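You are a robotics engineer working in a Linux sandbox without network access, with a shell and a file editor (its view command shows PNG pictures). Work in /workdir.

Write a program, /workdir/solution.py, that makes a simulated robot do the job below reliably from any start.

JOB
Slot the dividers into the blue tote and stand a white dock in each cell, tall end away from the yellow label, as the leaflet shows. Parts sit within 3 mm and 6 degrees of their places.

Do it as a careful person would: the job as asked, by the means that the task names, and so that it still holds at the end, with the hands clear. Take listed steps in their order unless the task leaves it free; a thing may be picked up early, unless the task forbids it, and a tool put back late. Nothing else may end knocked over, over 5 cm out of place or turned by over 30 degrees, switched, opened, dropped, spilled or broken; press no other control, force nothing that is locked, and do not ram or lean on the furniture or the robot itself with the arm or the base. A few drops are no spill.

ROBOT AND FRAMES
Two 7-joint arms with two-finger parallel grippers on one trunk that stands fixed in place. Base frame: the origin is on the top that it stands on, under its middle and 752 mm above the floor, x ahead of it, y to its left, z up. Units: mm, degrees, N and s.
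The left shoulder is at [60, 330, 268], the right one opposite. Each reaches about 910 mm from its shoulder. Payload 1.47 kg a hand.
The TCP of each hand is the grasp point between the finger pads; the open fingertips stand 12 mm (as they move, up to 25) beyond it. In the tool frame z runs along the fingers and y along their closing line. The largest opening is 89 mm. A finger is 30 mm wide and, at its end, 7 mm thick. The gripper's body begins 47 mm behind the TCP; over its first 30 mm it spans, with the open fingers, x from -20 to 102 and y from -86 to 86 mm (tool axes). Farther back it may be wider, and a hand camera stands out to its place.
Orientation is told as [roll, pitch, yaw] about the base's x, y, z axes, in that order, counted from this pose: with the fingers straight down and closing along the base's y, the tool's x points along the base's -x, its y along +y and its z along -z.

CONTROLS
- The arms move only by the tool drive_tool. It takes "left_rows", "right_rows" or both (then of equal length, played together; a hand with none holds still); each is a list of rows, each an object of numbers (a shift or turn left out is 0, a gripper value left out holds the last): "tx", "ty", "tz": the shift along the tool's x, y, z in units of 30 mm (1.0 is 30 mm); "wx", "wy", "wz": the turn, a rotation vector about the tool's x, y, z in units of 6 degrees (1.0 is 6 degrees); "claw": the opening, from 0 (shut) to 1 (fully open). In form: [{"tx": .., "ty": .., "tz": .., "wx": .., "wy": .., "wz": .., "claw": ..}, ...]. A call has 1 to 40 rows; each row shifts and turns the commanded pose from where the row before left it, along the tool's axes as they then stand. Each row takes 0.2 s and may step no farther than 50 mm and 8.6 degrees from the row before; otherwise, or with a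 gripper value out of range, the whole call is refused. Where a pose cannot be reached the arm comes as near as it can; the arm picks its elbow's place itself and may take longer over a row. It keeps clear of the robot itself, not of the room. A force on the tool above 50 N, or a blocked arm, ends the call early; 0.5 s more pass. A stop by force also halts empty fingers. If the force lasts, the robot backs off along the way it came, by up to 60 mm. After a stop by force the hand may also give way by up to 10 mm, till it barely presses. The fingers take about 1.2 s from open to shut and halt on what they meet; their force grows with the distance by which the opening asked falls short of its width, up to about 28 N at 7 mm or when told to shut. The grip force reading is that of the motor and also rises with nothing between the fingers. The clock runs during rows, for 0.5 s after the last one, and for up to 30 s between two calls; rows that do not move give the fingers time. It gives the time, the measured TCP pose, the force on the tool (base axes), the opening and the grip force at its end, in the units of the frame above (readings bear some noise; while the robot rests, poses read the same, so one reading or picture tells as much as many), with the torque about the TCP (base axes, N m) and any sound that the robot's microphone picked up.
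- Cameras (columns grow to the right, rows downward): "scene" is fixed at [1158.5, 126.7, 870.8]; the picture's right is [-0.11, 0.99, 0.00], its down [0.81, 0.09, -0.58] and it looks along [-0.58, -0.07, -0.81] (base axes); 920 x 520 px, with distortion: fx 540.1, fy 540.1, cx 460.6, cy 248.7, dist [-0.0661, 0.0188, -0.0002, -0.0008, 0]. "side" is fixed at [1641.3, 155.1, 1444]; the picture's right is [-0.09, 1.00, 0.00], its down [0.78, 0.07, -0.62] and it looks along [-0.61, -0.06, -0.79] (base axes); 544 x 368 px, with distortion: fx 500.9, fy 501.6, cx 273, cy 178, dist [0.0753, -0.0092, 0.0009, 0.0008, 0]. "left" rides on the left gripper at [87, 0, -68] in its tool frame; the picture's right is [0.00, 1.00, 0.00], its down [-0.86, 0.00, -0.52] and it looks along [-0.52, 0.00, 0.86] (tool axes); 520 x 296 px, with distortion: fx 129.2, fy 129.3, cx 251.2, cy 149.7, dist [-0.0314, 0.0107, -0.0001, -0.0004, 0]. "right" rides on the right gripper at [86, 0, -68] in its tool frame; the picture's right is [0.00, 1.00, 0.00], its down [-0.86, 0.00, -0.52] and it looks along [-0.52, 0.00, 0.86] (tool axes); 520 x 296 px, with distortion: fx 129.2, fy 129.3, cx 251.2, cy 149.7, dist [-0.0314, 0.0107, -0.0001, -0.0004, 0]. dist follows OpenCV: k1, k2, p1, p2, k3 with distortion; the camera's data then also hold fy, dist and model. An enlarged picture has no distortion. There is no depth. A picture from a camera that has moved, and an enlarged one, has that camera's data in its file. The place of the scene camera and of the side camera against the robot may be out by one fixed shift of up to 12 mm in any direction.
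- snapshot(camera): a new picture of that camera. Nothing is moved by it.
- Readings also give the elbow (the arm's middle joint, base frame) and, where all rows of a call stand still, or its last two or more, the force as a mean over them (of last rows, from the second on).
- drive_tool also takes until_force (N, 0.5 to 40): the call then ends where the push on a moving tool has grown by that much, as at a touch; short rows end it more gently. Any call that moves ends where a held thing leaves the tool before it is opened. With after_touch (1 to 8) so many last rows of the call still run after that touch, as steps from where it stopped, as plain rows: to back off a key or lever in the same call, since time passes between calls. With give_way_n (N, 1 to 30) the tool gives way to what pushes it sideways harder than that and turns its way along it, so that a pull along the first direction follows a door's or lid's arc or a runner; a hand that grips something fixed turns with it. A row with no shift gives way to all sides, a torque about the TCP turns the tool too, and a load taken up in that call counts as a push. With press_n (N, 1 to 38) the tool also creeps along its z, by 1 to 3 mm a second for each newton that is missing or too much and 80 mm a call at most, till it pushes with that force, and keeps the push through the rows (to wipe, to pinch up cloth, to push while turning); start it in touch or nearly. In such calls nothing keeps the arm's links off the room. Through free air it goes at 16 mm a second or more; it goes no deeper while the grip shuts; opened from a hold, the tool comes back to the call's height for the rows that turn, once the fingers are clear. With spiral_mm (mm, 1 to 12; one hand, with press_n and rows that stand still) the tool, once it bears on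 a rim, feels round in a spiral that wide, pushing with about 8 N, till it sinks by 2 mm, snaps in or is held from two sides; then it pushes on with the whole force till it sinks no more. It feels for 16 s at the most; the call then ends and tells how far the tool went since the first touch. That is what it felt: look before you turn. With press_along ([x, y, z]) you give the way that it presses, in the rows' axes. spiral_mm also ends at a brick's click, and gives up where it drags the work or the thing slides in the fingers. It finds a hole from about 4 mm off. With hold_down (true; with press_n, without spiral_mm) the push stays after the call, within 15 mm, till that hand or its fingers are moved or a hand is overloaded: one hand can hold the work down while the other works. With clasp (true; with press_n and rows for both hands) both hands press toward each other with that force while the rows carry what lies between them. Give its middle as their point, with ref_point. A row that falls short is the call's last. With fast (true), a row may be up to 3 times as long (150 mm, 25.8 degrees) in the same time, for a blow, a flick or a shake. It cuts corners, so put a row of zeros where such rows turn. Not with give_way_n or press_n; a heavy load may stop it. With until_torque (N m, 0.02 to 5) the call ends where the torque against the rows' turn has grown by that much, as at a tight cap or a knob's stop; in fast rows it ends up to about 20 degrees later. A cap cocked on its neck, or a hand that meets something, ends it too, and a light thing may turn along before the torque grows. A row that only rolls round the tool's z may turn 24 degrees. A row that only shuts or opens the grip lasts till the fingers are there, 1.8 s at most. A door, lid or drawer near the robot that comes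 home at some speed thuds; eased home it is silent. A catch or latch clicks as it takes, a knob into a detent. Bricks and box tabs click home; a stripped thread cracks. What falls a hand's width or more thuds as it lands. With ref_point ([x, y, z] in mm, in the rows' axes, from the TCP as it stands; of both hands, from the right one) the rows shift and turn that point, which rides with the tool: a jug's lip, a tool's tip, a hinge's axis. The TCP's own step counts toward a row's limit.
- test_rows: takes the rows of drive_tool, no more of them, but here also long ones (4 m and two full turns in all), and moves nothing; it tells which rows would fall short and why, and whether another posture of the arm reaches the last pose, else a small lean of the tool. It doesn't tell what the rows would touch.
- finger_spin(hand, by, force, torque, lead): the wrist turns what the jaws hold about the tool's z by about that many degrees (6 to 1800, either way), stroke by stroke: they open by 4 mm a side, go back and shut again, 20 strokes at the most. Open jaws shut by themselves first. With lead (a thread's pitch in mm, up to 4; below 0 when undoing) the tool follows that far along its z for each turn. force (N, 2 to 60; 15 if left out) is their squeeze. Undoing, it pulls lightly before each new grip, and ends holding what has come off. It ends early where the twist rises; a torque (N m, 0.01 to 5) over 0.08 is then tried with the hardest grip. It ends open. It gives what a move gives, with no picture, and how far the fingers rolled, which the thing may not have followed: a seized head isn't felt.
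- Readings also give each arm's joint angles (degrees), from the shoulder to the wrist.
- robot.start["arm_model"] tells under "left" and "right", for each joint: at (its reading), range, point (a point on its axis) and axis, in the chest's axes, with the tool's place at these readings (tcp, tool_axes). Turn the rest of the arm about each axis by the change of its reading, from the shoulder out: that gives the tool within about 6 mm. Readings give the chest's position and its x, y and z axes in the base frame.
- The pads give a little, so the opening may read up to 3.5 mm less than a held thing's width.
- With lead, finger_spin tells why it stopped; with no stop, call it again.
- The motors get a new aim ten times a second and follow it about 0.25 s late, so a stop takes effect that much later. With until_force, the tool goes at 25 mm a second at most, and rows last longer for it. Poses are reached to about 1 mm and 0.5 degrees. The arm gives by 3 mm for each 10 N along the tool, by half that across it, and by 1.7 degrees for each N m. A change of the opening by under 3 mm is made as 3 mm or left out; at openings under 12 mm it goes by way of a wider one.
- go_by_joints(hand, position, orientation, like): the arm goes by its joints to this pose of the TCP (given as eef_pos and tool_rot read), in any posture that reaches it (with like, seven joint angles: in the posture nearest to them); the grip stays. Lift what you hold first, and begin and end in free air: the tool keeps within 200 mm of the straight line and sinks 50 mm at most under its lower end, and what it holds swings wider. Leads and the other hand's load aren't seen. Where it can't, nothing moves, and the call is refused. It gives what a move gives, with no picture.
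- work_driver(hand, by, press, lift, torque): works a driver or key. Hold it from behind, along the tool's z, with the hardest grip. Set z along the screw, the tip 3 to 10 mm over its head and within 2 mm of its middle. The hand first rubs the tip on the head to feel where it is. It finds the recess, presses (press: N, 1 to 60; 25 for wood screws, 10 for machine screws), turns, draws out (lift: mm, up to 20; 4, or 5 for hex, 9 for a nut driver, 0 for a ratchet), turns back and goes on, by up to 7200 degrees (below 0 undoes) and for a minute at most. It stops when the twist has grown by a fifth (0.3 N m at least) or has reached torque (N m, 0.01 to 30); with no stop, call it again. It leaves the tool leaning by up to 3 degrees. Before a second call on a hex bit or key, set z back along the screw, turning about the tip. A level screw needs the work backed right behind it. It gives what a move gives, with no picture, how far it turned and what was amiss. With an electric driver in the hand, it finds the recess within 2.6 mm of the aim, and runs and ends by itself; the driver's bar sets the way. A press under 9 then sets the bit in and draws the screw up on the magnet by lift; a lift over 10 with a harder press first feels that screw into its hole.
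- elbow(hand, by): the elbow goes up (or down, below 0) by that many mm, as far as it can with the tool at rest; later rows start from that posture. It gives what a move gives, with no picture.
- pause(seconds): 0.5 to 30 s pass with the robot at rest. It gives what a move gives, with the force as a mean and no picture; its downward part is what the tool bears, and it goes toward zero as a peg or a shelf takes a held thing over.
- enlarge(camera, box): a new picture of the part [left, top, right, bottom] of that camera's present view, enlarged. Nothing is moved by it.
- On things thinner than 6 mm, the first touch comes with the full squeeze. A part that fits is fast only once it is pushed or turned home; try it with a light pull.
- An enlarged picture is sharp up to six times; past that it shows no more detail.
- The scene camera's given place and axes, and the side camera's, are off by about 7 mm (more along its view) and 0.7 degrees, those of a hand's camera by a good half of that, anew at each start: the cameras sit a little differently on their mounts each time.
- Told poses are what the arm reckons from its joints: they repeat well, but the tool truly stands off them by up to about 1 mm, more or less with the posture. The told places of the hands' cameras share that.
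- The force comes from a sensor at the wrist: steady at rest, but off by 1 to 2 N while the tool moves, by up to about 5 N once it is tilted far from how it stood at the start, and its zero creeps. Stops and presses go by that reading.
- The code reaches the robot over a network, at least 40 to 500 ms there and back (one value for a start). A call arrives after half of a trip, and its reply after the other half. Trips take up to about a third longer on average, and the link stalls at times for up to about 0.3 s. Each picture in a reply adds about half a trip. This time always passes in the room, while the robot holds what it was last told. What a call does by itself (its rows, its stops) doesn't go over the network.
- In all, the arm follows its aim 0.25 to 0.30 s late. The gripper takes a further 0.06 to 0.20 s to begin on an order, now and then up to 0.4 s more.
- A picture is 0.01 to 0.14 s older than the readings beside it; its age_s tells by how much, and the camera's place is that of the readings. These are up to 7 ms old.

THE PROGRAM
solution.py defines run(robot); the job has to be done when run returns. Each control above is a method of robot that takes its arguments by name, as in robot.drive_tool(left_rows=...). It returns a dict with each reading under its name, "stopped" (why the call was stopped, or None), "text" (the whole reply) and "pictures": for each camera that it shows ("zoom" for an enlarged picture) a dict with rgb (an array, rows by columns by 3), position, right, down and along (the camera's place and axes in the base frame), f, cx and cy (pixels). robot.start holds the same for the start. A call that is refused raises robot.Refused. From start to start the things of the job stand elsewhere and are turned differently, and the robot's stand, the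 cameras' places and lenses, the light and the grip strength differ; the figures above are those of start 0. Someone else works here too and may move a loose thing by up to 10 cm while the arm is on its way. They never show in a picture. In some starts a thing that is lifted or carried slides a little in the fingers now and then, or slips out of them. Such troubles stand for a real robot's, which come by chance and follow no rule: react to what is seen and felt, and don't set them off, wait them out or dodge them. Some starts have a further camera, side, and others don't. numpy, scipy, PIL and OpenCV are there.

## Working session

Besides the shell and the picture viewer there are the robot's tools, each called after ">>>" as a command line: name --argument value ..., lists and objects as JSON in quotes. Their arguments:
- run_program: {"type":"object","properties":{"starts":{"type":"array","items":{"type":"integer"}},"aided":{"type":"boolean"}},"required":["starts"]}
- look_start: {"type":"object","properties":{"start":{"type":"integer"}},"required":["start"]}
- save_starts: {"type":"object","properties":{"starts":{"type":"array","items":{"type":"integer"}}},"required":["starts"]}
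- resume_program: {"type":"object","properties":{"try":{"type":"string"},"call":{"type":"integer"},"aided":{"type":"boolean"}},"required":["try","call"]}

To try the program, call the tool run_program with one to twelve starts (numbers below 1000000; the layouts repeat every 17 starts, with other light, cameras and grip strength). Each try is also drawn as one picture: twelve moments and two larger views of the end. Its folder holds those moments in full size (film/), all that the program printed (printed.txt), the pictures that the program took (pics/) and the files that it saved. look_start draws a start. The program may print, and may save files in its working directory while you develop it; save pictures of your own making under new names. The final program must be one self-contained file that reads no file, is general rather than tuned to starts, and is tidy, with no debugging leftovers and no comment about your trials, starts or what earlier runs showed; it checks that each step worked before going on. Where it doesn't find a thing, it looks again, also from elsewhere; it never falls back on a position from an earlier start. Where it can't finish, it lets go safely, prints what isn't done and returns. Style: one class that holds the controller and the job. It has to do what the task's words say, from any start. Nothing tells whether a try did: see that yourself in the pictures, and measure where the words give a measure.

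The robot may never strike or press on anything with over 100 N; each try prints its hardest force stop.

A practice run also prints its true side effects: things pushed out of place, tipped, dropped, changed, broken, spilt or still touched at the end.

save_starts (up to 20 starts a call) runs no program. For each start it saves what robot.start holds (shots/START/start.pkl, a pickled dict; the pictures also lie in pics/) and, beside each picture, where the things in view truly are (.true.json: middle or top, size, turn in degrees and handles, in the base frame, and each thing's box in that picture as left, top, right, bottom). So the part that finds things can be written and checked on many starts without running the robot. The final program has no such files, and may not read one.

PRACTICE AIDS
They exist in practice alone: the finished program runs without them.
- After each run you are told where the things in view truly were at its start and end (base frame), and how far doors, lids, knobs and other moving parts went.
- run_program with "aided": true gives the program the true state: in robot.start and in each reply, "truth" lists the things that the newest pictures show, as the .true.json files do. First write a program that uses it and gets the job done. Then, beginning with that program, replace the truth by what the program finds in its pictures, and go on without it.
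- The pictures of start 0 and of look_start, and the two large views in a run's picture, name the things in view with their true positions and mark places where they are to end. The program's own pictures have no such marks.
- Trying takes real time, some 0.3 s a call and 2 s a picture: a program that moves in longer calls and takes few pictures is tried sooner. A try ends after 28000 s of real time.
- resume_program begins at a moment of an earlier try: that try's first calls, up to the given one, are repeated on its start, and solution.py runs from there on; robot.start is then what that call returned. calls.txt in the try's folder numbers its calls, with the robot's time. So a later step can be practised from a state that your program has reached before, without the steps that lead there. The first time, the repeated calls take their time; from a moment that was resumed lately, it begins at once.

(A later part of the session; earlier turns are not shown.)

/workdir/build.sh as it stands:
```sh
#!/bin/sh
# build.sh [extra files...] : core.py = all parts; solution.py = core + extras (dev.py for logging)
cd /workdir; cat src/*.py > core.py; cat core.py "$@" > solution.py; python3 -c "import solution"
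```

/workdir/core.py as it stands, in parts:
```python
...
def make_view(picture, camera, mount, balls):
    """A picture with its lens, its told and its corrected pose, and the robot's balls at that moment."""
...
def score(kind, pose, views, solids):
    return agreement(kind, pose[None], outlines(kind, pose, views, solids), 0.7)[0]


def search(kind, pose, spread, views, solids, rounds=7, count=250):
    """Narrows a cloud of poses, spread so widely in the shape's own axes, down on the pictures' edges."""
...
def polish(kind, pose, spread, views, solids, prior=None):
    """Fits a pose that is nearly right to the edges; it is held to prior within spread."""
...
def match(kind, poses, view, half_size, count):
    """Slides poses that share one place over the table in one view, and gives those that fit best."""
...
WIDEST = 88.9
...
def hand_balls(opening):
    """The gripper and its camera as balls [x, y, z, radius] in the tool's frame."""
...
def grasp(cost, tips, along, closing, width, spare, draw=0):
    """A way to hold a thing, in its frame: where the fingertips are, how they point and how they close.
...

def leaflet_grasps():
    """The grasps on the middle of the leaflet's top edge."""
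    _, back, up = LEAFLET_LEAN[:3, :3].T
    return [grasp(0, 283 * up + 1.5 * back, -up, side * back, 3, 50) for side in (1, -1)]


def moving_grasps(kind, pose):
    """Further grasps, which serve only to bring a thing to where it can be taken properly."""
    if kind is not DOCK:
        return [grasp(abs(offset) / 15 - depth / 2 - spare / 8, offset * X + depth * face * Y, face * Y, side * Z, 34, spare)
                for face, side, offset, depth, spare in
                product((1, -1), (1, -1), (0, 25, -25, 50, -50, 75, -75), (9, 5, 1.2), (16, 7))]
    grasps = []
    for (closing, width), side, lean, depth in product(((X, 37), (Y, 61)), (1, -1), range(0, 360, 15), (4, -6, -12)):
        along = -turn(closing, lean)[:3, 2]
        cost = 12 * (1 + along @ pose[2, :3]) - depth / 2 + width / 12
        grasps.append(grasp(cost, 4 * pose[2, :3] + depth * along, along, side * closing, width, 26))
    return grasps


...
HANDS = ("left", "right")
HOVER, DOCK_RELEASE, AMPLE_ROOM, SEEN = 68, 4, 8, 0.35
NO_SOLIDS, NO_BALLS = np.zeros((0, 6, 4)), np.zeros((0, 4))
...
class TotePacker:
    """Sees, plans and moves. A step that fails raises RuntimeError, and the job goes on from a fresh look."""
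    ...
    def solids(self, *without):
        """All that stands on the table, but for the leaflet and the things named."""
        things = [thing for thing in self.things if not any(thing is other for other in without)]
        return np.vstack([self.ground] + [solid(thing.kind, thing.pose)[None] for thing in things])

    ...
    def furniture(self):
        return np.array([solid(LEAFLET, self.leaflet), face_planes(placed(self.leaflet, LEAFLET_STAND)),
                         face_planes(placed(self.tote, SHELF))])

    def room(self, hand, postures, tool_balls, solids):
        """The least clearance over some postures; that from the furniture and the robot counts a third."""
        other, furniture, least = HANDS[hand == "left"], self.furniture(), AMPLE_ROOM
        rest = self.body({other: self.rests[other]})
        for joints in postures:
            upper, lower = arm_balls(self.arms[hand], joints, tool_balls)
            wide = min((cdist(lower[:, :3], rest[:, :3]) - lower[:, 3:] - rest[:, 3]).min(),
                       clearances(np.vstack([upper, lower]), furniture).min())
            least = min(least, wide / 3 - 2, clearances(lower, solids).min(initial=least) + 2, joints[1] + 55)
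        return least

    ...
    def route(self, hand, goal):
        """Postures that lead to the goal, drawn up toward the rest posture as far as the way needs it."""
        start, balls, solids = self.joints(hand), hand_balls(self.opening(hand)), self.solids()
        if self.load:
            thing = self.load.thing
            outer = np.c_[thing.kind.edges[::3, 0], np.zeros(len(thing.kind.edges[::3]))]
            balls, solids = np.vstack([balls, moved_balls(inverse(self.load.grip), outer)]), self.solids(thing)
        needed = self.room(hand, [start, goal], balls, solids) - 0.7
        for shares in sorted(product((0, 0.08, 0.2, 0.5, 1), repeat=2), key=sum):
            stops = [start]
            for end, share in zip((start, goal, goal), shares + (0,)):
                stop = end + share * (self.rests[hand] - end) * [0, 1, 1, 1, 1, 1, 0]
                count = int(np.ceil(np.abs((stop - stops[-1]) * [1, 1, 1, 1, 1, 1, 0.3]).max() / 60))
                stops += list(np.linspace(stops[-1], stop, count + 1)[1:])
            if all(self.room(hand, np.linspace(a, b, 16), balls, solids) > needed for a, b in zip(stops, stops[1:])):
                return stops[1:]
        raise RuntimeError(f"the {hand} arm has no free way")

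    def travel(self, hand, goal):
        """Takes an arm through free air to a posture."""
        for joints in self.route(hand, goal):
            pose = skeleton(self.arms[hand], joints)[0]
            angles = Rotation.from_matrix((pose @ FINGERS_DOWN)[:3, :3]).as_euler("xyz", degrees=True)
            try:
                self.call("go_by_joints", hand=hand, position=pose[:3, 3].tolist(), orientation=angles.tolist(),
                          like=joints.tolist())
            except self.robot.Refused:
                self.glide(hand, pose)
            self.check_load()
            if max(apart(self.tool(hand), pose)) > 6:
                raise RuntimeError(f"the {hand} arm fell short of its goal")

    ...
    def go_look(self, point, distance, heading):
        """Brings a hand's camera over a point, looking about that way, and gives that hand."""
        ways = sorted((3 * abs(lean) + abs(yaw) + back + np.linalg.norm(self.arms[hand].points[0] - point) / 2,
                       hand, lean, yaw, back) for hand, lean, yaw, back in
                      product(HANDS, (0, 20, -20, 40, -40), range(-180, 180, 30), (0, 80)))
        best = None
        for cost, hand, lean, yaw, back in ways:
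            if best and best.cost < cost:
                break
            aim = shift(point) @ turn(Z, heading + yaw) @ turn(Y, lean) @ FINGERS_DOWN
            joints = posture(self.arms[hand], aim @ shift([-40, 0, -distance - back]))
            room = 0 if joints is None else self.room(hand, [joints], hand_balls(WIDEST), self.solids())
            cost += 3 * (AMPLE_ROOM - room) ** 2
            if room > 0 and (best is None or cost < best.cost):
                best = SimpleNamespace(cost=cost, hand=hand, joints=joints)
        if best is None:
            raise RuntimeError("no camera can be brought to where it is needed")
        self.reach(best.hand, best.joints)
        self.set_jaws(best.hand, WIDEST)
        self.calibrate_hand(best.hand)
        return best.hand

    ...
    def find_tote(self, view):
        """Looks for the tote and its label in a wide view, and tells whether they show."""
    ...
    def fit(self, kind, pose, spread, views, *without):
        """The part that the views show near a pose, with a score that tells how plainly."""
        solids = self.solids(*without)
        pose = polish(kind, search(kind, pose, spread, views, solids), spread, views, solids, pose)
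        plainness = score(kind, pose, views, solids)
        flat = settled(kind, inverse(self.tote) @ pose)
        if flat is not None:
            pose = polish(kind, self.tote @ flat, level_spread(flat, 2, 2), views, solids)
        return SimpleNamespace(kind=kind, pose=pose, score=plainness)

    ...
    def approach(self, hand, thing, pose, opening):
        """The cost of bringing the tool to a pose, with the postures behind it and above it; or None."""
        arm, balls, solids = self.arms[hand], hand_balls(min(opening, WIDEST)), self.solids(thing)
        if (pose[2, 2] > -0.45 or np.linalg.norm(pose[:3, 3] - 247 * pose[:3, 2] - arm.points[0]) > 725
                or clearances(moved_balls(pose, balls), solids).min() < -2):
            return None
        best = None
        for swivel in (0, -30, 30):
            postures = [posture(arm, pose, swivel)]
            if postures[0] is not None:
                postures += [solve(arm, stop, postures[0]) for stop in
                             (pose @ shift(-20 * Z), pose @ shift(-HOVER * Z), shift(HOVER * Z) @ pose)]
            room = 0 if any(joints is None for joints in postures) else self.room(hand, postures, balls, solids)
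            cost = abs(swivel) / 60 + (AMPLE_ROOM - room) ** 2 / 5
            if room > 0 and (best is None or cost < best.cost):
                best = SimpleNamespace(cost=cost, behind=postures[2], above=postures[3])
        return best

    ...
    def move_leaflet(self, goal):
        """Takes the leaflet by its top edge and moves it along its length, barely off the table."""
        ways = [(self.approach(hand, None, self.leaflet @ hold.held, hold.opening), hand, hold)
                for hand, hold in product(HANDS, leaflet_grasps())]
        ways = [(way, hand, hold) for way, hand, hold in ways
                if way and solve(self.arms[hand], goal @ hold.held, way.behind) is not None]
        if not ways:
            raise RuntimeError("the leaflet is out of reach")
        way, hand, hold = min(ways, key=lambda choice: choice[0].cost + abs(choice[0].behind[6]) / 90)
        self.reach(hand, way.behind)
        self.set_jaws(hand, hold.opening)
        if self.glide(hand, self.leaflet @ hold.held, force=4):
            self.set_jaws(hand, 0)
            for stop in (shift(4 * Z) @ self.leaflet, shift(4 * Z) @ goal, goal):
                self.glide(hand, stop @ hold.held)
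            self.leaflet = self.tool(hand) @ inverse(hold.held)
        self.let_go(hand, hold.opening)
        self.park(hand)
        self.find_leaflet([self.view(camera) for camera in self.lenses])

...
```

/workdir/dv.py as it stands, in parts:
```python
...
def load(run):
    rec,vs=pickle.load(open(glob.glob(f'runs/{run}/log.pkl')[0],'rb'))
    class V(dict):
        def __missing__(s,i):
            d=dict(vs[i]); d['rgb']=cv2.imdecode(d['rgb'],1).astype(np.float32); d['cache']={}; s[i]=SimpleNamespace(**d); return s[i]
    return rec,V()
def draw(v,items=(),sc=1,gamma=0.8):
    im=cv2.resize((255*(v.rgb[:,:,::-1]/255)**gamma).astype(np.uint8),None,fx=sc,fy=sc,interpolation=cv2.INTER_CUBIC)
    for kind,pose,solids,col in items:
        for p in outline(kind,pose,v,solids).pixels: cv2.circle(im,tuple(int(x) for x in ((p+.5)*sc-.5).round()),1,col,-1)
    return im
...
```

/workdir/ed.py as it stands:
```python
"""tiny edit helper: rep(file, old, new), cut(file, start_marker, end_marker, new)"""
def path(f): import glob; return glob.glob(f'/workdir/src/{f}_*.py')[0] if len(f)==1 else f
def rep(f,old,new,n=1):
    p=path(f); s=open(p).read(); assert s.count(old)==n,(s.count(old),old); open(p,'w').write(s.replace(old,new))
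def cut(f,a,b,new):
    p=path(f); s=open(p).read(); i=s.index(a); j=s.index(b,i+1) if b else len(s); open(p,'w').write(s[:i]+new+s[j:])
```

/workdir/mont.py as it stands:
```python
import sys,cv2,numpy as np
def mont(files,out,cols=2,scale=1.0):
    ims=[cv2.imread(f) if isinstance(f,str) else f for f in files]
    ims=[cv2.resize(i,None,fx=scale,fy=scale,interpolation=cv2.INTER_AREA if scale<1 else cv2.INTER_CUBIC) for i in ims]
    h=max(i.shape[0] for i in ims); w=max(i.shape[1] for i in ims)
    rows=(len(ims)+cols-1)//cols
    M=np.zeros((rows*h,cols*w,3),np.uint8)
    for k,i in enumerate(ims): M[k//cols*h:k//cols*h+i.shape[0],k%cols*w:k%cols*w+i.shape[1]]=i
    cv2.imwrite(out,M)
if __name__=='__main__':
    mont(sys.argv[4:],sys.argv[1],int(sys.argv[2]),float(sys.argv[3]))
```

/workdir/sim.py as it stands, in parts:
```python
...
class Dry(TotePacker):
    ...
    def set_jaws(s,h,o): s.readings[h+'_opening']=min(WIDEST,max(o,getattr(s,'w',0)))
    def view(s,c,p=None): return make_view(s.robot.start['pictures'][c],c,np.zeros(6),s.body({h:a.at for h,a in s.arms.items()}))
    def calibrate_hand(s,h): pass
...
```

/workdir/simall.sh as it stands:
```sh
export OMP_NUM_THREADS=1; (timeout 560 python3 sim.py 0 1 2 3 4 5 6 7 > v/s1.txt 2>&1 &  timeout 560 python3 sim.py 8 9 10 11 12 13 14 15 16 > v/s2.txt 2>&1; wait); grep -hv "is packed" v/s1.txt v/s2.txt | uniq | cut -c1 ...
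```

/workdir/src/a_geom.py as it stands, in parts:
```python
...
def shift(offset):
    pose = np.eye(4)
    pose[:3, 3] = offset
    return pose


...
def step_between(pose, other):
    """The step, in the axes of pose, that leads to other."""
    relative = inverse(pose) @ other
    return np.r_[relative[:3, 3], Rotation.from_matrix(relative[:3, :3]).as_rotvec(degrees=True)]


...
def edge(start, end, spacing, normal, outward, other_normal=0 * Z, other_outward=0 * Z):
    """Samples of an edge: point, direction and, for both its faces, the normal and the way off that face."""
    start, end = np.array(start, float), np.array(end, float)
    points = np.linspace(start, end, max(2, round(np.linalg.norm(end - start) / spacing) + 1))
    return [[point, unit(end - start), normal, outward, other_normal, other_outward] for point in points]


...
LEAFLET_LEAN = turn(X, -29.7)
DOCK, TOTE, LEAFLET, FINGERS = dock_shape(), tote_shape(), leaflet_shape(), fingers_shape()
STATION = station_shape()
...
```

```bash
cd /workdir && python3 - <<'E'
from ed import *
cut('e','        needed = self.room(hand, [start, goal]','    def travel','''        at_ends, best = self.room(hand, [start, goal], balls, solids), None
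        for shares in sorted(product((0, 0.08, 0.2, 0.5, 1), repeat=2), key=sum):
            stops = [start]
            for end, share in zip((start, goal, goal), shares + (0,)):
                stop = end + share * (self.rests[hand] - end) * [0, 1, 1, 1, 1, 1, 0]
                count = int(np.ceil(np.abs((stop - stops[-1]) * [1, 1, 1, 1, 1, 1, 0.3]).max() / 60))
                stops += list(np.linspace(stops[-1], stop, count + 1)[1:])
            room = self.room(hand, chain(*(np.linspace(a, b, 16) for a, b in zip(stops, stops[1:]))), balls, solids)
            if best is None or room > best.room + 0.3:
                best = SimpleNamespace(room=room, stops=stops[1:])
            if best.room > at_ends - 0.7:
                break
        if best.room < min(at_ends - 0.7, -1):
            raise RuntimeError(f"the {hand} arm has no free way")
        return best.stops

''')
cut('d','def leaflet_grasps','def moving_grasps','''def leaflet_grasps():
    """The grasps on the leaflet's top edge."""
    _, back, up = LEAFLET_LEAN[:3, :3].T
    return [grasp(abs(offset) / 10, offset * X + 283 * up + 1.5 * back, -up, side * back, 3, 50)
            for offset, side in product((0, 50, -50, 100, -100), (1, -1))]


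''')
rep('f','choice[0].cost + abs(choice[0].behind[6]) / 90','choice[0].cost + choice[2].cost + abs(choice[0].behind[6]) / 90')
rep('f','''        solids = self.solids(*without)
        pose = polish(kind, search''','''        solids = np.vstack([self.solids(*without), self.furniture()])
        pose = polish(kind, search''')
E
./build.sh dev.py; sh simall.sh | cut -c1-20,45-200
```

```text
0 [] [ 25. 216.  -9. 7.] lL0 lL0 lL0 cL2 cL5 dL3 dL1 dL1 dL3 dL3 dL1 dL4 dL13 dL*45:11 dL5 dR*45:1 dL5 LEAF130 dL*15:0 dL1 dL*30:0 dL3 LEAF-130 moves 75 20s
1 [] [ -9. 248. -30. 6.] lL0 lL0 lL0 cL3 cL6 dL3 dL1 dL1 dL3 dL3 dL1 dL3 dL6 dL13 dL9 dL13 dL*45:14 dL6 moves 55 10s
2 [] [-13. 205.   1. 1.] lL0 lL0 lL1 cL4 cL7 dL3 dL1 dL1 dL3 dL3 dL1 dL5 dL13 dL10 LEAF130 dL1 dL1 dL4 LEAF-130 moves 61 18s
3 [] [  2. 205.  -8. 3.] lR0 lR0 lR0 cR0 cR0 dL10 dL1 dL1 dL3 dL3 dL1 dR1 dR3 dR3 dR1 dR2 dR*15:0 dR3 moves 69 8s
4 [] [ 67. 221.  -9.-5.] lL0 lL0 lL0 cL0 cL0 dL3 dL1 dL1 dL3 dL3 dL1 dL1 dL7 dL4 dL4 dL8 dL*45:6 dL8 moves 55 10s
5 [] [-47. 216.  -3.-6.] lL1 lL0 lL0 cL10 cL6 dL3 dL1 dL1 dL3 dL3 dR1 dL5 dL8 dR*45:0 dR3 LEAF130 dL1 dL*45:0 dL1 dL*45:0 dL3 LEAF-130 moves 79 27s
6 [] [ 46. 201.  -8. 1.] lL0 lL0 lL0 cL0 cL0 dL3 dL1 dL1 dL3 dL3 dL1 dL1 dL5 dL4 dL11 dL*30:1 dL3 LEAF130 dL4 LEAF-130 moves 67 12s
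7 [] [ 27. 197.  -1. 5.] lL0 lL0 lL0 cL0 cL0 dL3 dL1 dL1 dL3 dL3 dL1 dL1 dL3 dL3 dL13 dL4 LEAF130 dL4 LEAF-130 moves 57 10s
8 [] [ 40. 204. -11.-9.] lL0 lL0 lL0 cL0 cL0 dL3 dL1 dL1 dL3 dL3 dL1 dL1 dL3 dL3 dL*45:0 dL1 dL*45:7 dL1 moves 56 10s
9 [] [-46. 206.  -8. 3.] lR0 lR0 lR0 cL0 cL0 dR3 dL2 dR1 dL3 dL3 dL1 dR1 dR3 dL3 dR1 dL2 dL3 moves 78 8s
10 [] [ 55. 220.  -7  9.] lL0 lL0 lL0 cL0 cL2 dL3 dL1 dL1 dL3 dL3 dL1 dL2 dL4 dL11 dL11 dL*30:9 dL2 dL*45:11 dL4 moves 54 15s
11 [] [ 64. 207. -15 -4.] lL0 lL0 lL0 cL0 cL0 dL3 dL1 dL1 dL3 dL3 dL1 dL1 dL3 dL3 dL3 dL2 dL*45:2 dL3 moves 55 9s
12 [] [ 63. 197. -14  2.] lL0 lL0 lL0 cL0 cL0 dR3 dL1 dL1 dL3 dL3 dL1 dL1 dL3 dL3 dL2 dL5 dL13 moves 56 7s
13 [] [  8. 198. -20  1.] lL0 lL0 lL0 cL2 cL5 dL3 dL1 dL1 dL3 dL3 dL1 dL4 dL8 dL12 dL7 dL*45:6 dL2 LEAF130 dL3 LEAF-130 moves 60 14s
14 [] [ 16. 214.  -8  5.] lL1 lL0 lL0 cL2 cL5 dR3 dL1 dL1 dL3 dL3 dL1 dL3 dL12 dL*45:12 dL3 dL*45:12 dL1 dL*30:6 dL1 LEAF130 dL4 LEAF-130 moves 75 21s
15 [] [ -2. 212. -10 -4.] lL0 lL0 lL0 cL1 cL4 dL3 dL1 dL1 dL3 dL3 dL1 dL5 dL15 dL11 dL7 dL*45:5 dL1 LEAF130 dL4 LEAF-130 moves 61 15s
16 [] [-24. 217. -23  2.] lR0 lR0 lR0 cL0 cL2 dL3 dL5 dL2 dR3 dR3 dR1 dL3 dR3 dL7 dR1 dR1 dL*15:7 dL5 moves 75 14s
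```

```bash
cd /workdir && python3 - <<'E'
from ed import *
rep('e','''    def room(self, hand, postures, tool_balls, solids):
        """The least clearance over some postures; that from the furniture and the robot counts a third."""''','''    def room(self, hand, postures, tool_balls, solids, margin=6):
        """The least clearance over some postures; beyond margin, that from furniture and robot counts a third."""''')
rep('e','wide / 3 - 2,','(wide - margin) / 3,')
rep('e','self.room(hand, [joints], hand_balls(WIDEST), self.solids())','self.room(hand, [joints], hand_balls(WIDEST), self.solids(), MARGIN)')
rep('f','''            room = 0 if any(joints is None for joints in postures) else self.room(hand, postures, balls, solids)
''','''            if any(joints is None for joints in postures):
                continue
            room = self.room(hand, postures, balls, solids, MARGIN)
''')
rep('e','HOVER, DOCK_RELEASE, AMPLE_ROOM, SEEN = 68, 4, 8, 0.35','HOVER, DOCK_RELEASE, AMPLE_ROOM, MARGIN, SEEN = 68, 4, 8, 14, 0.35')
rep('sim.py',"c,np.zeros(6),s.body","c,s.mounts[c],s.body")
E
./build.sh dev.py; sh simall.sh | sed 's/\[[^]]*\]//g'
```

```text
0    lL0 lL0 lL0 cL3 cL7 dL3 dL1 dL1 dL3 dL3 dL1 dL6 dL15 dL*45:13 dL7 dR*45:1 dL4 LEAF130 dL*15:0 dL1 dL*30:1 dL3 LEAF-130 moves 74 19s
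1    lL0 lL0 lL0 cL7 cL11 dL3 dL1 dL1 dL3 dL3 dL1 dL7 dL13 dL*30:11 dL3 dR*45:0 dR1 LEAF130 dL1 dL3 LEAF-130 moves 70 25s
2    lL0 lL0 lL1 cL8 cL3 dL3 dL1 dL1 dL3 dL3 dL1 dL4 dL13 dL*30:11 dL3 LEAF130 dL1 dL1 dL6 LEAF-130 moves 64 22s
3    lR0 lR0 lR0 cR0 cR0 dL7 dL2 dL1 dL3 dL3 dL1 dR1 dR3 dR3 dR1 dR2 dR*15:0 dR3 moves 71 9s
4    lL0 lL0 lL0 cL0 cL0 dL3 dL1 dL1 dL3 dL3 dL1 dL2 dL4 dL4 dL9 dL9 LEAF130 dL*30:0 dL3 LEAF-130 moves 60 13s
5    lL3 lR0 lL0 cL6 cL11 dR3 dL1 dL2 dL3 dL3 dR1 dL8 dL9 dR*45:0 dR3 LEAF130 dL1 dL*45:1 dL1 dL*45:0 dL3 LEAF-130 moves 93 27s
6    lL0 lL0 lL0 cL0 cL0 dL3 dL1 dL1 dL3 dL3 dL1 dL1 dL3 dL5 dL*30:5 dL1 dL*30:2 dL1 LEAF130 dL4 LEAF-130 moves 67 14s
7    lL0 lL0 lL0 cL0 cL0 dL3 dL1 dL1 dL3 dL3 dL1 dL1 dL3 dL3 dL10 dL3 LEAF130 dL4 LEAF-130 moves 56 10s
8    lL0 lL0 lL0 cL0 cL0 dL3 dL1 dL1 dL3 dL3 dL1 dL1 dL3 dL3 dL*45:3 dL1 dL*45:12 dL1 moves 56 9s
9    lR0 lR0 lR0 cL0 cL0 dR3 dL2 dR1 dL3 dL3 dL1 dR1 dR3 dL3 dR1 dL2 dL3 moves 77 7s
10    lL0 lL0 lL0 cL1 cL3 dL3 dL1 dL1 dL3 dL3 dL1 dL3 dL6 dL9 dL*30:6 dL4 dL*30:13 dL3 LEAF130 dL3 LEAF-130 moves 63 17s
11    lL0 lL0 lL0 cL0 cL0 dL3 dL1 dL1 dL3 dL3 dL1 dL1 dL4 dL3 dL2 dL3 dL*45:5 dL4 moves 53 9s
12    lL0 lL0 lL0 cL0 cL0 dR3 dL1 dL1 dL3 dL3 dL1 dL1 dL3 dL3 dL5 dL3 dL*45:4 dL3 moves 58 9s
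13    lL0 lL0 lL0 cL6 cL13 dL3 dL1 dL1 dL3 dL3 dL1 dL5 dL13 dL16 dL10 dL*45:7 dL2 LEAF130 dL3 LEAF-130 moves 61 15s
14    lL1 lL0 lL0 cL7 cL11 dR3 dL1 dL1 dL3 dL3 dL1 dL3 dL*30:10 dL3 dL*30:13 dL3 LEAF130 dL1 dL1 dL4 LEAF-130 moves 72 32s
15    lL0 lL0 lL0 cL2 cL4 dL3 dL1 dL1 dL3 dL3 dL1 dL4 dL13 dL12 dL5 dL14 LEAF130 dL4 LEAF-130 moves 57 13s
16    lR0 lR0 lR0 cL0 cL1 dL3 dL2 dL2 dR3 dR3 dL5 dR1 dL5 dR3 dL6 dR1 dR3 moves 79 9s
```

>>> run_program --starts '[0,9]' --aided true

```text
start 0: the program ran to its end; ended at 1044 s after 723 calls; force stops 0; side effects: none; picture: runs/014_start0/film.png
truly, at the start (base frame, mm): long divider middle [318.0, 38.0, 24.0], turned 38.0 degrees; long divider middle [295.0, 68.0, 24.0], turned 38.0 degrees; long divider middle [271.0, 98.0, 24.0], turned 38.0 degrees; cross divider middle [695.0, 335.0, 24.0], turned 38.0 degrees; cross divider middle [671.0, 365.0, 24.0], turned 38.0 degrees; white charging dock middle [472.0, -39.0, 31.0], turned 43.0 degrees; white charging dock middle [410.0, -89.0, 31.0], turned 38.0 degrees; white charging dock middle [353.0, -134.0, 31.0], turned 42.0 degrees; white charging dock middle [417.0, 30.0, 31.0], turned 42.0 degrees; white charging dock middle [357.0, -18.0, 31.0], turned 40.0 degrees; white charging dock middle [306.0, -55.0, 31.0], turned 34.0 degrees; white charging dock middle [788.0, 116.0, 27.0], turned -122.0 degrees; white charging dock middle [829.0, 196.0, 31.0], turned 180.0 degrees; white charging dock middle [893.0, 266.0, 31.0], turned 12.0 degrees; white charging dock middle [680.0, 237.0, 31.0], turned 42.0 degrees; white charging dock middle [739.0, 284.0, 31.0], turned 36.0 degrees
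truly, at the end (base frame, mm): long divider middle [505.0, 103.0, 28.0], turned 128.0 degrees; long divider middle [545.0, 136.0, 28.0], turned 128.0 degrees; long divider middle [586.0, 168.0, 28.0], turned 128.0 degrees; cross divider middle [569.0, 107.0, 28.0], turned 38.0 degrees; cross divider middle [523.0, 164.0, 28.0], turned 38.0 degrees; white charging dock middle [525.0, 121.0, 35.0], turned 39.0 degrees; white charging dock middle [521.0, 208.0, 35.0], turned 39.0 degrees; white charging dock middle [438.0, 146.0, 35.0], turned 41.0 degrees; white charging dock middle [486.0, 89.0, 35.0], turned 39.0 degrees; white charging dock middle [560.0, 242.0, 35.0], turned 40.0 degrees; white charging dock middle [479.0, 178.0, 35.0], turned 40.0 degrees; white charging dock middle [571.0, 63.0, 35.0], turned 40.0 degrees; white charging dock middle [610.0, 95.0, 35.0], turned 38.0 degrees; white charging dock middle [652.0, 127.0, 35.0], turned 40.0 degrees; white charging dock middle [567.0, 153.0, 35.0], turned 40.0 degrees; white charging dock middle [606.0, 184.0, 35.0], turned 40.0 degrees

start 9: the program ran to its end; ended at 261 s after 135 calls; force stops 0; side effects: none; picture: runs/014_start9/film.png
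truly, at the start (base frame, mm): long divider middle [464.0, -200.0, 24.0], turned 89.0 degrees; long divider middle [426.0, -199.0, 24.0], turned 89.0 degrees; long divider middle [388.0, -198.0, 24.0], turned 89.0 degrees; cross divider middle [473.0, 280.0, 24.0], turned 89.0 degrees; cross divider middle [435.0, 281.0, 24.0], turned 89.0 degrees; white charging dock middle [621.0, -129.0, 31.0], turned 93.0 degrees; white charging dock middle [620.0, -209.0, 31.0], turned 89.0 degrees; white charging dock middle [620.0, -330.0, 30.0], turned -44.0 degrees; white charging dock middle [533.0, -128.0, 31.0], turned 93.0 degrees; white charging dock middle [532.0, -205.0, 31.0], turned 90.0 degrees; white charging dock middle [530.0, -281.0, 31.0], turned 86.0 degrees; white charging dock middle [668.0, 210.0, 31.0], turned 97.0 degrees; white charging dock middle [651.0, 287.0, 31.0], turned -63.0 degrees; white charging dock middle [660.0, 375.0, 31.0], turned -139.0 degrees; white charging dock middle [539.0, 207.0, 31.0], turned 92.0 degrees; white charging dock middle [552.0, 286.0, 31.0], turned 169.0 degrees
truly, at the end (base frame, mm): long divider middle [464.0, -200.0, 24.0], turned 89.0 degrees; long divider middle [532.0, 38.0, 28.0], turned 179.0 degrees; long divider middle [532.0, 90.0, 28.0], turned 179.0 degrees; cross divider middle [473.0, 280.0, 24.0], turned 89.0 degrees; cross divider middle [435.0, 281.0, 24.0], turned 89.0 degrees; white charging dock middle [621.0, -129.0, 31.0], turned 93.0 degrees; white charging dock middle [620.0, -209.0, 31.0], turned 89.0 degrees; white charging dock middle [620.0, -330.0, 30.0], turned -44.0 degrees; white charging dock middle [533.0, -128.0, 31.0], turned 93.0 degrees; white charging dock middle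 [532.0, -205.0, 31.0], turned 90.0 degrees; white charging dock middle [530.0, -281.0, 31.0], turned 86.0 degrees; white charging dock middle [668.0, 210.0, 31.0], turned 96.0 degrees; white charging dock middle [651.0, 287.0, 31.0], turned -63.0 degrees; white charging dock middle [660.0, 375.0, 31.0], turned -139.0 degrees; white charging dock middle [539.0, 207.0, 31.0], turned 92.0 degrees; white charging dock middle [552.0, 286.0, 31.0], turned 169.0 degrees
```

```bash
cd /workdir; cut -c1-190 runs/014_start9/log.txt | head -90
```

```text
    anchor left fingers [ 3.  -4.5 -4.9  0.   0.  -0. ] 0.63 [0]
    anchor left fingers [-0.  -0.  -0.2 -0.   0.  -0. ] 0.73 [1]
Setback: the tote does not show from close by.
    anchor right fingers [-1.4  3.3  0.  -0.   0.   0. ] 0.52 [2]
    anchor scene station [  3.8   7.7 -13.9   0.3  -0.3  -0.2] 0.49 [3]
    anchor side station [  6.9  -1.1 -12.7  -0.6  -0.2  -0.1] 0.44 [4]
TOTE [531.8  39.2   8.1   0.   -0.   88.6] leaflet [-20.2 199.7  -9.   -0.   -0.    4.3] {'scene': array([-0.2,  5.9, 11.8, -0.1,  0.5, -0.1]), 'right': array([3.3, 1.1, 0.7, 0. , 0. , 0. ])
SURVEY 31 [ -3.  -35.  140.1] (False,) real 40
  adopt cross divider 0.41 [-32.2 134.1  14.1  -3.1  -2.  178.7] ERR [-271.5   31.5   -1.8] yaw -1.7 tilt 2/180
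  other long divider 0.35 [  10.3 -127.5   17.    -0.     0.    -0.1]
  other long divider 0.34 [ -33.9 -130.5    7.     4.4   -3.2  178.4]
SURVEY 39 [ -3.  -35.  140.1] (True,) real 52
  adopt cross divider 0.44 [-214.2   64.    17.     0.    -0.     0. ] ERR [-453.5   -0.6    1. ] yaw -0.3 tilt 0/180
  adopt long divider 0.36 [  22.5 -123.     0.7    4.9   91.4 -150.7] ERR [ 263.3 -184.9  -15.2] yaw 1.1 tilt 63/0
  other cross divider 0.32 [  -4.3 -123.8    3.7   63.7   -4.6    5.6]
  other long divider 0.32 [ -14.4 -125.2   12.4  -56.    -4.    -0.1]
SURVEY 54 [-250.   10.    0.] (False,) real 97
    anchor right fingers [ 0.   0.1  0.1 -0.   0.   0. ] 0.68 [15]
    anchor right fingers [ 0.   0.1  0.1 -0.  -0.   0. ] 0.75 [16]
  adopt long divider 0.68 [-240.6  101.1   17.    -0.     0.     0.1] ERR [0.1 1.2 1.1] yaw -0.3 tilt 0/0
  adopt long divider 0.67 [-240.9  139.    17.     0.     0.     0.1] ERR [-0.3  1.   1.1] yaw -0.3 tilt 0/0
  adopt dock 0.62 [-245.5  -92.7   23.1    0.     0.    -0.3] ERR [0.5 1.5 0.1] yaw -0.7 tilt 0/0
  adopt dock 0.61 [-243.2   -5.2   23.1   -0.     0.     0.5] ERR [1.  0.9 0.1] yaw -0.9 tilt 0/0
  adopt dock 0.58 [-319.4   -5.3   23.1   -0.     0.    -2.8] ERR [0.8 0.7 0.1] yaw -0.2 tilt 0/0
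  adopt dock 0.55 [-166.6   -5.    23.1   -0.    -0.     3.5] ERR [0.5 0.3 0.1] yaw -0.9 tilt 0/0
  adopt dock 0.54 [-165.8  -92.9   23.1    0.    -0.     4. ] ERR [0.2 0.4 0.1] yaw -0.4 tilt 0/0
  adopt dock 0.46 [-367.2  -95.9   22.6    5.4   -5.5 -141.9] ERR [-0.3  1.3  0.7] yaw -9.4 tilt 6/13
  other long divider 0.68 [-240.3   63.2   17.    -0.     0.     0.1]
  other long divider 0.35 [-124.3  192.2   16.3   -0.6   -2.5    2.3]
SURVEY 66 [250.  10.   0.] (False,) real 123
  adopt dock 0.69 [ 250.  -113.7   23.7    0.2   -3.4 -152.5] ERR [-0.6 -0.6  0.8] yaw -0.9 tilt 2/0
  adopt dock 0.69 [ 338.9 -121.1   24.5   -3.8    1.9  132.1] ERR [ 0.1 -1.1  1.6] yaw -0.3 tilt 3/0
  adopt dock 0.68 [247.9 -13.9  23.   -0.    0.   79.8] ERR [0.7 0.3 0.1] yaw -0.6 tilt 0/0
  adopt dock 0.68 [ 172.6 -132.5   23.6    1.1    1.     7.1] ERR [-1.4 -0.4  0.6] yaw -1.3 tilt 1/2
  adopt dock 0.65 [167.4  -3.8  23.   -0.    0.    2.1] ERR [-0.6 -0.6  0.1] yaw -1.2 tilt 0/0
  adopt dock 0.62 [346.7  -2.7  24.2  -1.6   1.  150.6] ERR [99.5 11.5  1.3] yaw 70.2 tilt 1/0
  other dock 0.30 [ 167.2   22.6   23.    -0.    -0.  -171.7]
  other dock 0.30 [ 167.3   22.3   23.    -0.     0.  -170.5]
PICK 75 long divider right cost -2.0 0.0 0.0 [-240.9  139.    17.     0.     0.     0.1] -> [51.4  0.  21.  90. ] lean 0 w 2.4 t 159.4 real 137
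  fit 217 pick long divider 0.62 moved [ 0.1 -0.7 -0.   0.  -0.   0.3] ERR [-0.2  0.3  1.1] yaw -0.0 tilt 0/0
  opening 2.2
  fit 218 line_up long divider 0.76 moved [-0.1  0.1 -1.4 -0.2  0.3 -0.3] ERR [-0.3  0.5 -0. ] yaw -0.7 tilt 0/0
  fit 219 line_up long divider 0.75 moved [-0.  -0.1  0.3 -0.1  0.  -0. ] ERR [0.3 0.1 0.1] yaw -0.7 tilt 0/0
  fit 220 line_up long divider 0.76 moved [-0.   0.1  0.1 -0.   0.   0. ] ERR [-0.4  0.2 -0. ] yaw -0.2 tilt 0/0
  lower True [-1.   0.7 -0.5] opening 2.2 [1.  0.1 1.7]
  fit 221 put long divider 0.76 moved [ 0.2  0.  -0.1 -0.   0.  -0.2] ERR [ 0.6 -0.8  0.9] yaw -0.6 tilt 0/0
PICK 110 long divider right cost -2.0 0.0 0.0 [-240.6  101.1   17.    -0.     0.     0.1] -> [ 0. -0. 21. 90.] lean 0 w 2.4 t 203.2 real 182
  fit 222 pick long divider 0.62 moved [-0.1 -0.9 -0.   0.  -0.   0.2] ERR [-0.   0.3  1.1] yaw -0.0 tilt 0/0
  opening 2.2
  fit 223 line_up long divider 0.70 moved [ 0.6 -0.4 -0.3 -0.2 -0.  -0.3] ERR [ 0.3 -0.1  0.3] yaw 0.2 tilt 0/0
  lower True [-0.1 -0.1 -0.1] opening 2.2 [-0.3 -0.5  2.9]
  fit 224 put long divider 0.76 moved [-0.5  0.3 -0.1 -0.   0.   0.2] ERR [ 0.9 -0.3  0.9] yaw -0.2 tilt 0/0
Setback: no long divider can be taken.
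Setback: no long divider can be taken.
Setback: no long divider can be taken.
Setback: no long divider can be taken.
Setback: no long divider can be taken.
Setback: no long divider can be taken.
Setback: no long divider can be taken.
Setback: no long divider can be taken.
Not in place: long divider, cross divider, cross divider, dock, dock, dock, dock, dock, dock, dock, dock, dock, dock, dock, dock.
END calls 135 t 261.0 real 244
```

View /workdir/runs/014_start0/film.png

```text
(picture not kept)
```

```bash
cd /workdir && cat > lg.py <<'E'
"""compact digest of dev logs: python3 lg.py RUNGLOB"""
import sys,glob,re,numpy as np
np.set_printoptions(precision=1,suppress=True,linewidth=200)
for f in sorted(glob.glob(f'runs/{sys.argv[1]}*/log.txt')):
    L=open(f).read().split('\n'); print('=====',f.split('/')[1],L[-3][:90],L[-2]); st={}; last=None; n=0
    for l in L:
        m=re.match(r'\s+(?:fit (\d+) )?(pick|put|line_up|adopt|inspect) (dock|long|cross)\D*? ([-\d.]+) .*ERR \[(.*?)\] yaw (\S+)',l); bad=False
        if m:
            e=np.r_[np.array(m[5].split(),float),float(m[6])]; k=(m[2],m[3]=='dock'); far=np.abs(e[:2]).max()>30
            st.setdefault(k,[]).append(np.r_[float(m[4]),e*(not far)]); bad=float(m[4])<.43 or (not far and (np.abs(e)>[2.5,2.5,3.5,5]).any())
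        if (bad or re.match(r'Setback|REFUSED|Trace|\w+Error|LEAF|  now|  forget|  like|  lower False|  DROP',l) or ('  stop' in l and 'changed' not in l)) and l!=last:
            n+=1
            if n<=int(sys.argv[2]) if len(sys.argv)>2 else 12: print(re.sub(r'\s+',' ',l)[:170])
            last=l
    print(' | '.join('%s%s %d min %.2f max %s'%(k[0],'D' if k[1] else '',len(v),np.min(v,0)[0],np.abs(v).max(0)[1:]) for k,v in st.items()))
E
python3 lg.py 014_start0; grep -n "anchor\|  stop" runs/014_start0/log.txt | cut -c1-130 | head -30; grep lower runs/014_start0/log.txt | cut -c1-80 | tr '\n' ' '
```

```text
===== 014_start0 The tote is packed. END calls 723 t 1042.2 real 937
 fit 88 pick long divider 0.71 moved [ 0.7 -0.5 -0. 0. 0. 0. ] ERR [ 2.8 0.1 -0.7] yaw 0.1 tilt 0/0
 fit 96 put cross divider 0.68 moved [-2.1 0.3 -0. -0. 0. 0. ] ERR [ 2.8 -0.9 -0.7] yaw 0.0 tilt 0/180
 fit 102 pick dock 0.49 moved [-0.7 -8. -0. -0. 0. 1.5] ERR [ 0.4 9.3 -1.7] yaw 178.6 tilt 0/0
 like off 194 [ 25.4 -3.2 -0. 136.2 -0. 47. -26.6] [ 10.7 0. -10.6 -0.2 -0.9 0.1 1. ]
 like off 218 [ 57.4 3.8 -0. 129.6 -0. 46.7 1.3] [-8.2 -0.3 7.9 0.3 -0.6 -0.4 0.3]
 fit 108 pick dock 0.48 moved [-0.4 -4.7 -0. -0. -0. -0.3] ERR [ 1.4 4.7 -1.7] yaw 179.7 tilt 0/0
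 fit 114 pick dock 0.47 moved [-1.5 -7.6 -0. -0. 0. 0.3] ERR [ 0.6 8.8 -1.7] yaw 179.1 tilt 0/0
 fit 120 pick dock 0.44 moved [ 0.2 0.6 0. 0. -0. -0.2] ERR [ 0.8 -0.3 1.6] yaw 178.2 tilt 5/0
 fit 125 pick dock 0.07 moved [ 4.6 -1.5 -3.2 -1.2 -4. -0.6] ERR [-25.5 -5.3 -1.7] yaw -0.1 tilt 0/0
 fit 126 pick dock 0.22 moved [-8. -5.2 -3.1 1.2 4. -0.8] ERR [-22.5 1.6 -1.7] yaw 179.6 tilt 0/0
 forget dock [-166.2 -5.6 26.6 1.1 4. 3.5]
Setback: a dock is not where it was.
 like off 321 [ 44. -2.2 0. 119.8 -0. 62.4 82. ] [-10.9 -0.1 10.7 -0.1 0.5 0.2 -0.6]
 like off 326 [ 36.2 6. -0. 126.7 -0. 47.2 -14. ] [-8.8 0.1 8.9 -0.1 -1.4 0.1 0.9]
 fit 158 pick dock 0.52 moved [-0.4 -8.4 -0.1 -0. -0. 0.6] ERR [-0. 9.2 -1.7] yaw 179.5 tilt 0/0
 fit 164 pick dock 0.44 moved [-0.5 0.8 0. -0. 0. -0. ] ERR [ 0. -0.8 1.5] yaw 178.6 tilt 5/0
 fit 170 pick dock 0.46 moved [-1.7 -8.5 0. 0. 0. 0.9] ERR [ 0.5 8.2 -1.7] yaw 178.7 tilt 0/0
 fit 176 pick dock 0.56 moved [-1.4 -1.8 -0. 0. 0. 0.9] ERR [ 0.7 0.5 -1.7] yaw 179.7 tilt 0/0
 fit 181 pick dock 0.34 moved [-1.5 -3.5 -0. -0. 0. 0.2] ERR [-32.6 111.2 -1.7] yaw -153.8 tilt 0/0
 fit 193 pick dock 0.38 moved [ 3.9 -3.8 0. -0. -0. 2.3] ERR [ 2.6 -1.8 -1.3] yaw -176.9 tilt 9/10
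 stop 538 drive_tool stopped in row 17 (right hand): the force on the tool change [0.7 0.8 0. ]
 fit 198 pick dock 0.54 moved [ 1.1 -4.8 -0. -0. -0. 1.2] ERR [ 0.6 -4. -1.7] yaw 180.0 tilt 0/0
LEAFLET 579 [ 10.4 200.5 -9. 0. -0. 5. ] -> [139.9 212. -9. 0. -0. 5. ]
 now 595 [140. 214.4 -9. -0. -0. 5. ]
 fit 204 pick dock 0.15 moved [ 0.9 -2.3 0. -0. 0. 0.3] ERR [-2.1 -2.3 -0.2] yaw 178.9 tilt 1/0
 fit 209 pick dock 0.54 moved [ 1.6 -8.2 -0. -0. -0. 1.8] ERR [ 1. -7.7 -1.7] yaw 179.5 tilt 0/0
 fit 214 pick dock 0.16 moved [-6.3 -5.5 0. -0. -0. 0.2] ERR [ 6.7 1.3 -0.6] yaw 179.1 tilt 1/0
 fit 218 pick dock 0.46 moved [-1. -8.4 0. -0. 0. 1.3] ERR [ 0.1 7.9 -1.7] yaw 179.1 tilt 0/0
LEAFLET 706 [140. 214.4 -9. -0. -0. 5. ] -> [ 10.4 200.5 -9. 0. -0. 5. ]
 now 723 [ 10.4 201.8 -9. -0. -0. 5.2]
adopt 5 min 0.66 max [2.1 1.  0.7 0. ] | adoptD 13 min 0.51 max [2.3 1.3 1.9 2.9] | pick 5 min 0.56 max [2.8 0.9 0.7 0.1] | line_up 11 min 0.56 max [1.5 0.8 1.5 0.7] | put 5 min 0.68 max [2.8 0.9 0.7 0.3] | pickD 34 min 0.07 max [ 25.5   9.3   1.8 180. ] | line_upD 42 min 0.46 max [1.3 1.3 2.1 1.3] | putD 16 min 0.61 max [1.1 1.  1.7 2.2]
1:    anchor left fingers [ 1.4  2.4 -7.1 -0.   0.  -0. ] 0.77 [0]
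2:    anchor right fingers [ 0.6  4.2 -3.8  0.1 -0.  -0.1] 0.72 [1]
3:    anchor scene station [-18.5  -4.8 -16.3  -0.5   0.5   0.2] 0.56 [2]
4:    anchor side station [  2.9   6.4 -10.3  -0.5  -0.2  -0.4] 0.52 [3]
7:    anchor right fingers [ 0.   0.  -0.6  0.1 -0.  -0.1] 0.71 [4]
8:    anchor right fingers [ 0.2 -0.1 -0.8  0.1 -0.  -0.1] 0.71 [5]
51:  stop 124 drive_tool stopped in row 16 (left hand): the force on the tool changed [-0.8  0.5  0.8]
156:    anchor left tote [ 0. -0. -0. -0.  0.  0.] 0.15 [174]
158:    anchor left tote [ 0. -0. -0. -0.  0.  0.] 0.24 [178]
160:    anchor left tote [ 0. -0. -0. -0.  0.  0.] 0.20 [182]
177:    anchor right tote [ 0. -0. -0.  0.  0.  0.] 0.26 [203]
179:    anchor right tote [-0.  0. -0. -0.  0.  0.] 0.29 [207]
181:  stop 538 drive_tool stopped in row 17 (right hand): the force on the tool change [0.7 0.8 0. ]
183:    anchor right tote [-1.8 -0.2 -0.3 -0.  -0.1 -0. ] 0.55 [211]
200:    anchor left tote [ 0. -0. -0. -0.  0.  0.] 0.00 [229]
202:    anchor left tote [-0.  0. -0.  0.  0.  0.] 0.00 [233]
205:    anchor left tote [-0.  0.  0.  0.  0.  0.] 0.00 [237]
219:    anchor left tote [ 0. -0. -0.  0.  0.  0.] 0.00 [252]
221:  stop 668 drive_tool stopped in row 17 (left hand): the force on the tool changed [-0.7  0.2  1.2]
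  lower True [ 0.7  0.1 -0.3] opening 2.3 [0.  0.  1.9]   lower True [-0.8  0.5 -0.5] opening 2.3 [-0.1  0.5  0.6]   lower True [-0.1 -0.7 -0.9] opening 2.3 [-0.8  0.5  0.8]   lower True [-0.6  0.7  0.4] opening 2.3 [-1.2  0.2  2.9]   lower True [ 0.2 -0.5  0.5] opening 2.3 [-1.4  0.2  3.5]   lower True [-0.5  0.2 -1.2] opening 35.5 [-0.4  0.4  0. ]   lower True [-0.5  0.7 -1.6] opening 35.9 [-0.4  0.3  0. ]   lower True [-0.5 -1.4 -1.8] opening 35.5 [-0.6  0.1 -0.1]   lower True [ 0.3  0.1 -1.3] opening 34.7 [-0.8  0.3 -0.1]   lower True [ 0.4  0.9 -2.6] opening 35.9 [-0.7  0.4  0. ]   lower True [ 0.4  0.3 -1. ] opening 34.7 [-1.2  0.2  0.4]   lower True [ 0.2 -0.2 -1.7] opening 35.9 [-0.8  0.5  0.6]   lower True [-0.1 -0.2 -1.7] opening 35.9 [-0.9  0.2  0.3]   lower True [-0.6 -1.4  0.3] opening 62.8 [-1.2 -0.2  2.8]   lower True [-0.6 -0.3 -1.9] opening 35.5 [-1.1  0.4  0.6]   lower True [-0.2 -0.6  3.3] opening 64.4 [0.7 0.8 0. ]   lower True [ 0.4 -0.3 -1.2] opening 35.9 [-1.1  0.4  0. ]   lower True [-1.   0.4  1.4] opening 62.8 [-2.8  0.8  3.6]   lower True [-0.9  0.8 -0.6] opening 35.9 [-0.9  0.2 -0.4]   lower True [0.4 1.  1.8] opening 63.6 [-0.7  0.2  1.2]   lower True [-0.3  0.4 -1.6] opening 35.1 [-0.6  0.6  0. ] 
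```

```bash
cd /workdir && rm -f v/a.png; ls runs/014_start9/pics | grep png | head -14 | tr '\n' ' '; cat >> dv.py <<'E'
E
python3 - <<'E'
from ed import *
rep('dv.py','def draw(','''def pic(run,name,cam,mount=np.zeros(6)):
    import json
    j=json.load(open(f'runs/{run}/pics/{name}.json')); j['rgb']=cv2.imread(f'runs/{run}/pics/{name}.png')[:,:,::-1]; return make_view(j,cam,mount,NO_BALLS)
def draw(''')
E
cat > t9b.py <<'E'
from dv import *
import os
run='014_start9'; rec,V=load(run); F=rec[0]['tote']; M=step_between(V[1].told,V[1].pose)
names=sorted(n[:-4] for n in os.listdir(f'runs/{run}/pics') if n.endswith('zoom.png'))[:4]
vs=[pic(run,n,'left',M) for n in names[1::2]]
print([score(TOTE,F,[v],NO_SOLIDS) for v in vs])
v=pic(run,'003_scene','scene'); d=SimpleNamespace(); TotePacker.find_tote(d,v); print(step_between(F,d.tote))
for rise in (-15,0,15):
    for g in match(TOTE,(shift(rise*Z)@d.tote)[None],vs[0],170,1):
        p=search(TOTE,g,[4,4,6,0,0,1.5],vs,NO_SOLIDS); print(step_between(F,g),step_between(F,p),score(TOTE,p,vs,NO_SOLIDS))
mont([draw(v,[(TOTE,F,NO_SOLIDS,(0,0,255))]) for v in vs],'v/a.png',2,1)
E
python3 t9b.py
```

```text
000_left.png 000_right.png 000_scene.png 000_side.png 003_scene.png 010_zoom.png 011_zoom.png 015_zoom.png 016_zoom.png 020_scene.png 024_zoom.png 028_zoom.png 032_zoom.png 033_zoom.png [np.float64(0.2658529606270014), np.float64(0.41074660396747886)]
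[-2.8  4.9  0.4 -0.  -0.   0.2]
[  7.2   5.2 -14.6  -0.   -0.    0.2] [  6.5   3.6 -11.9  -0.   -0.    0.1] 0.30643249908643894
[-0.9  9.   0.4 -0.  -0.   0.2] [ 0.6 16.5 -2.  -0.  -0.  -0. ] 0.3285148121727438
[-11.1  14.7  15.4  -0.   -0.    0.2] [-8.7 13.  12.8 -0.  -0.  -0. ] 0.2783754933854535
```

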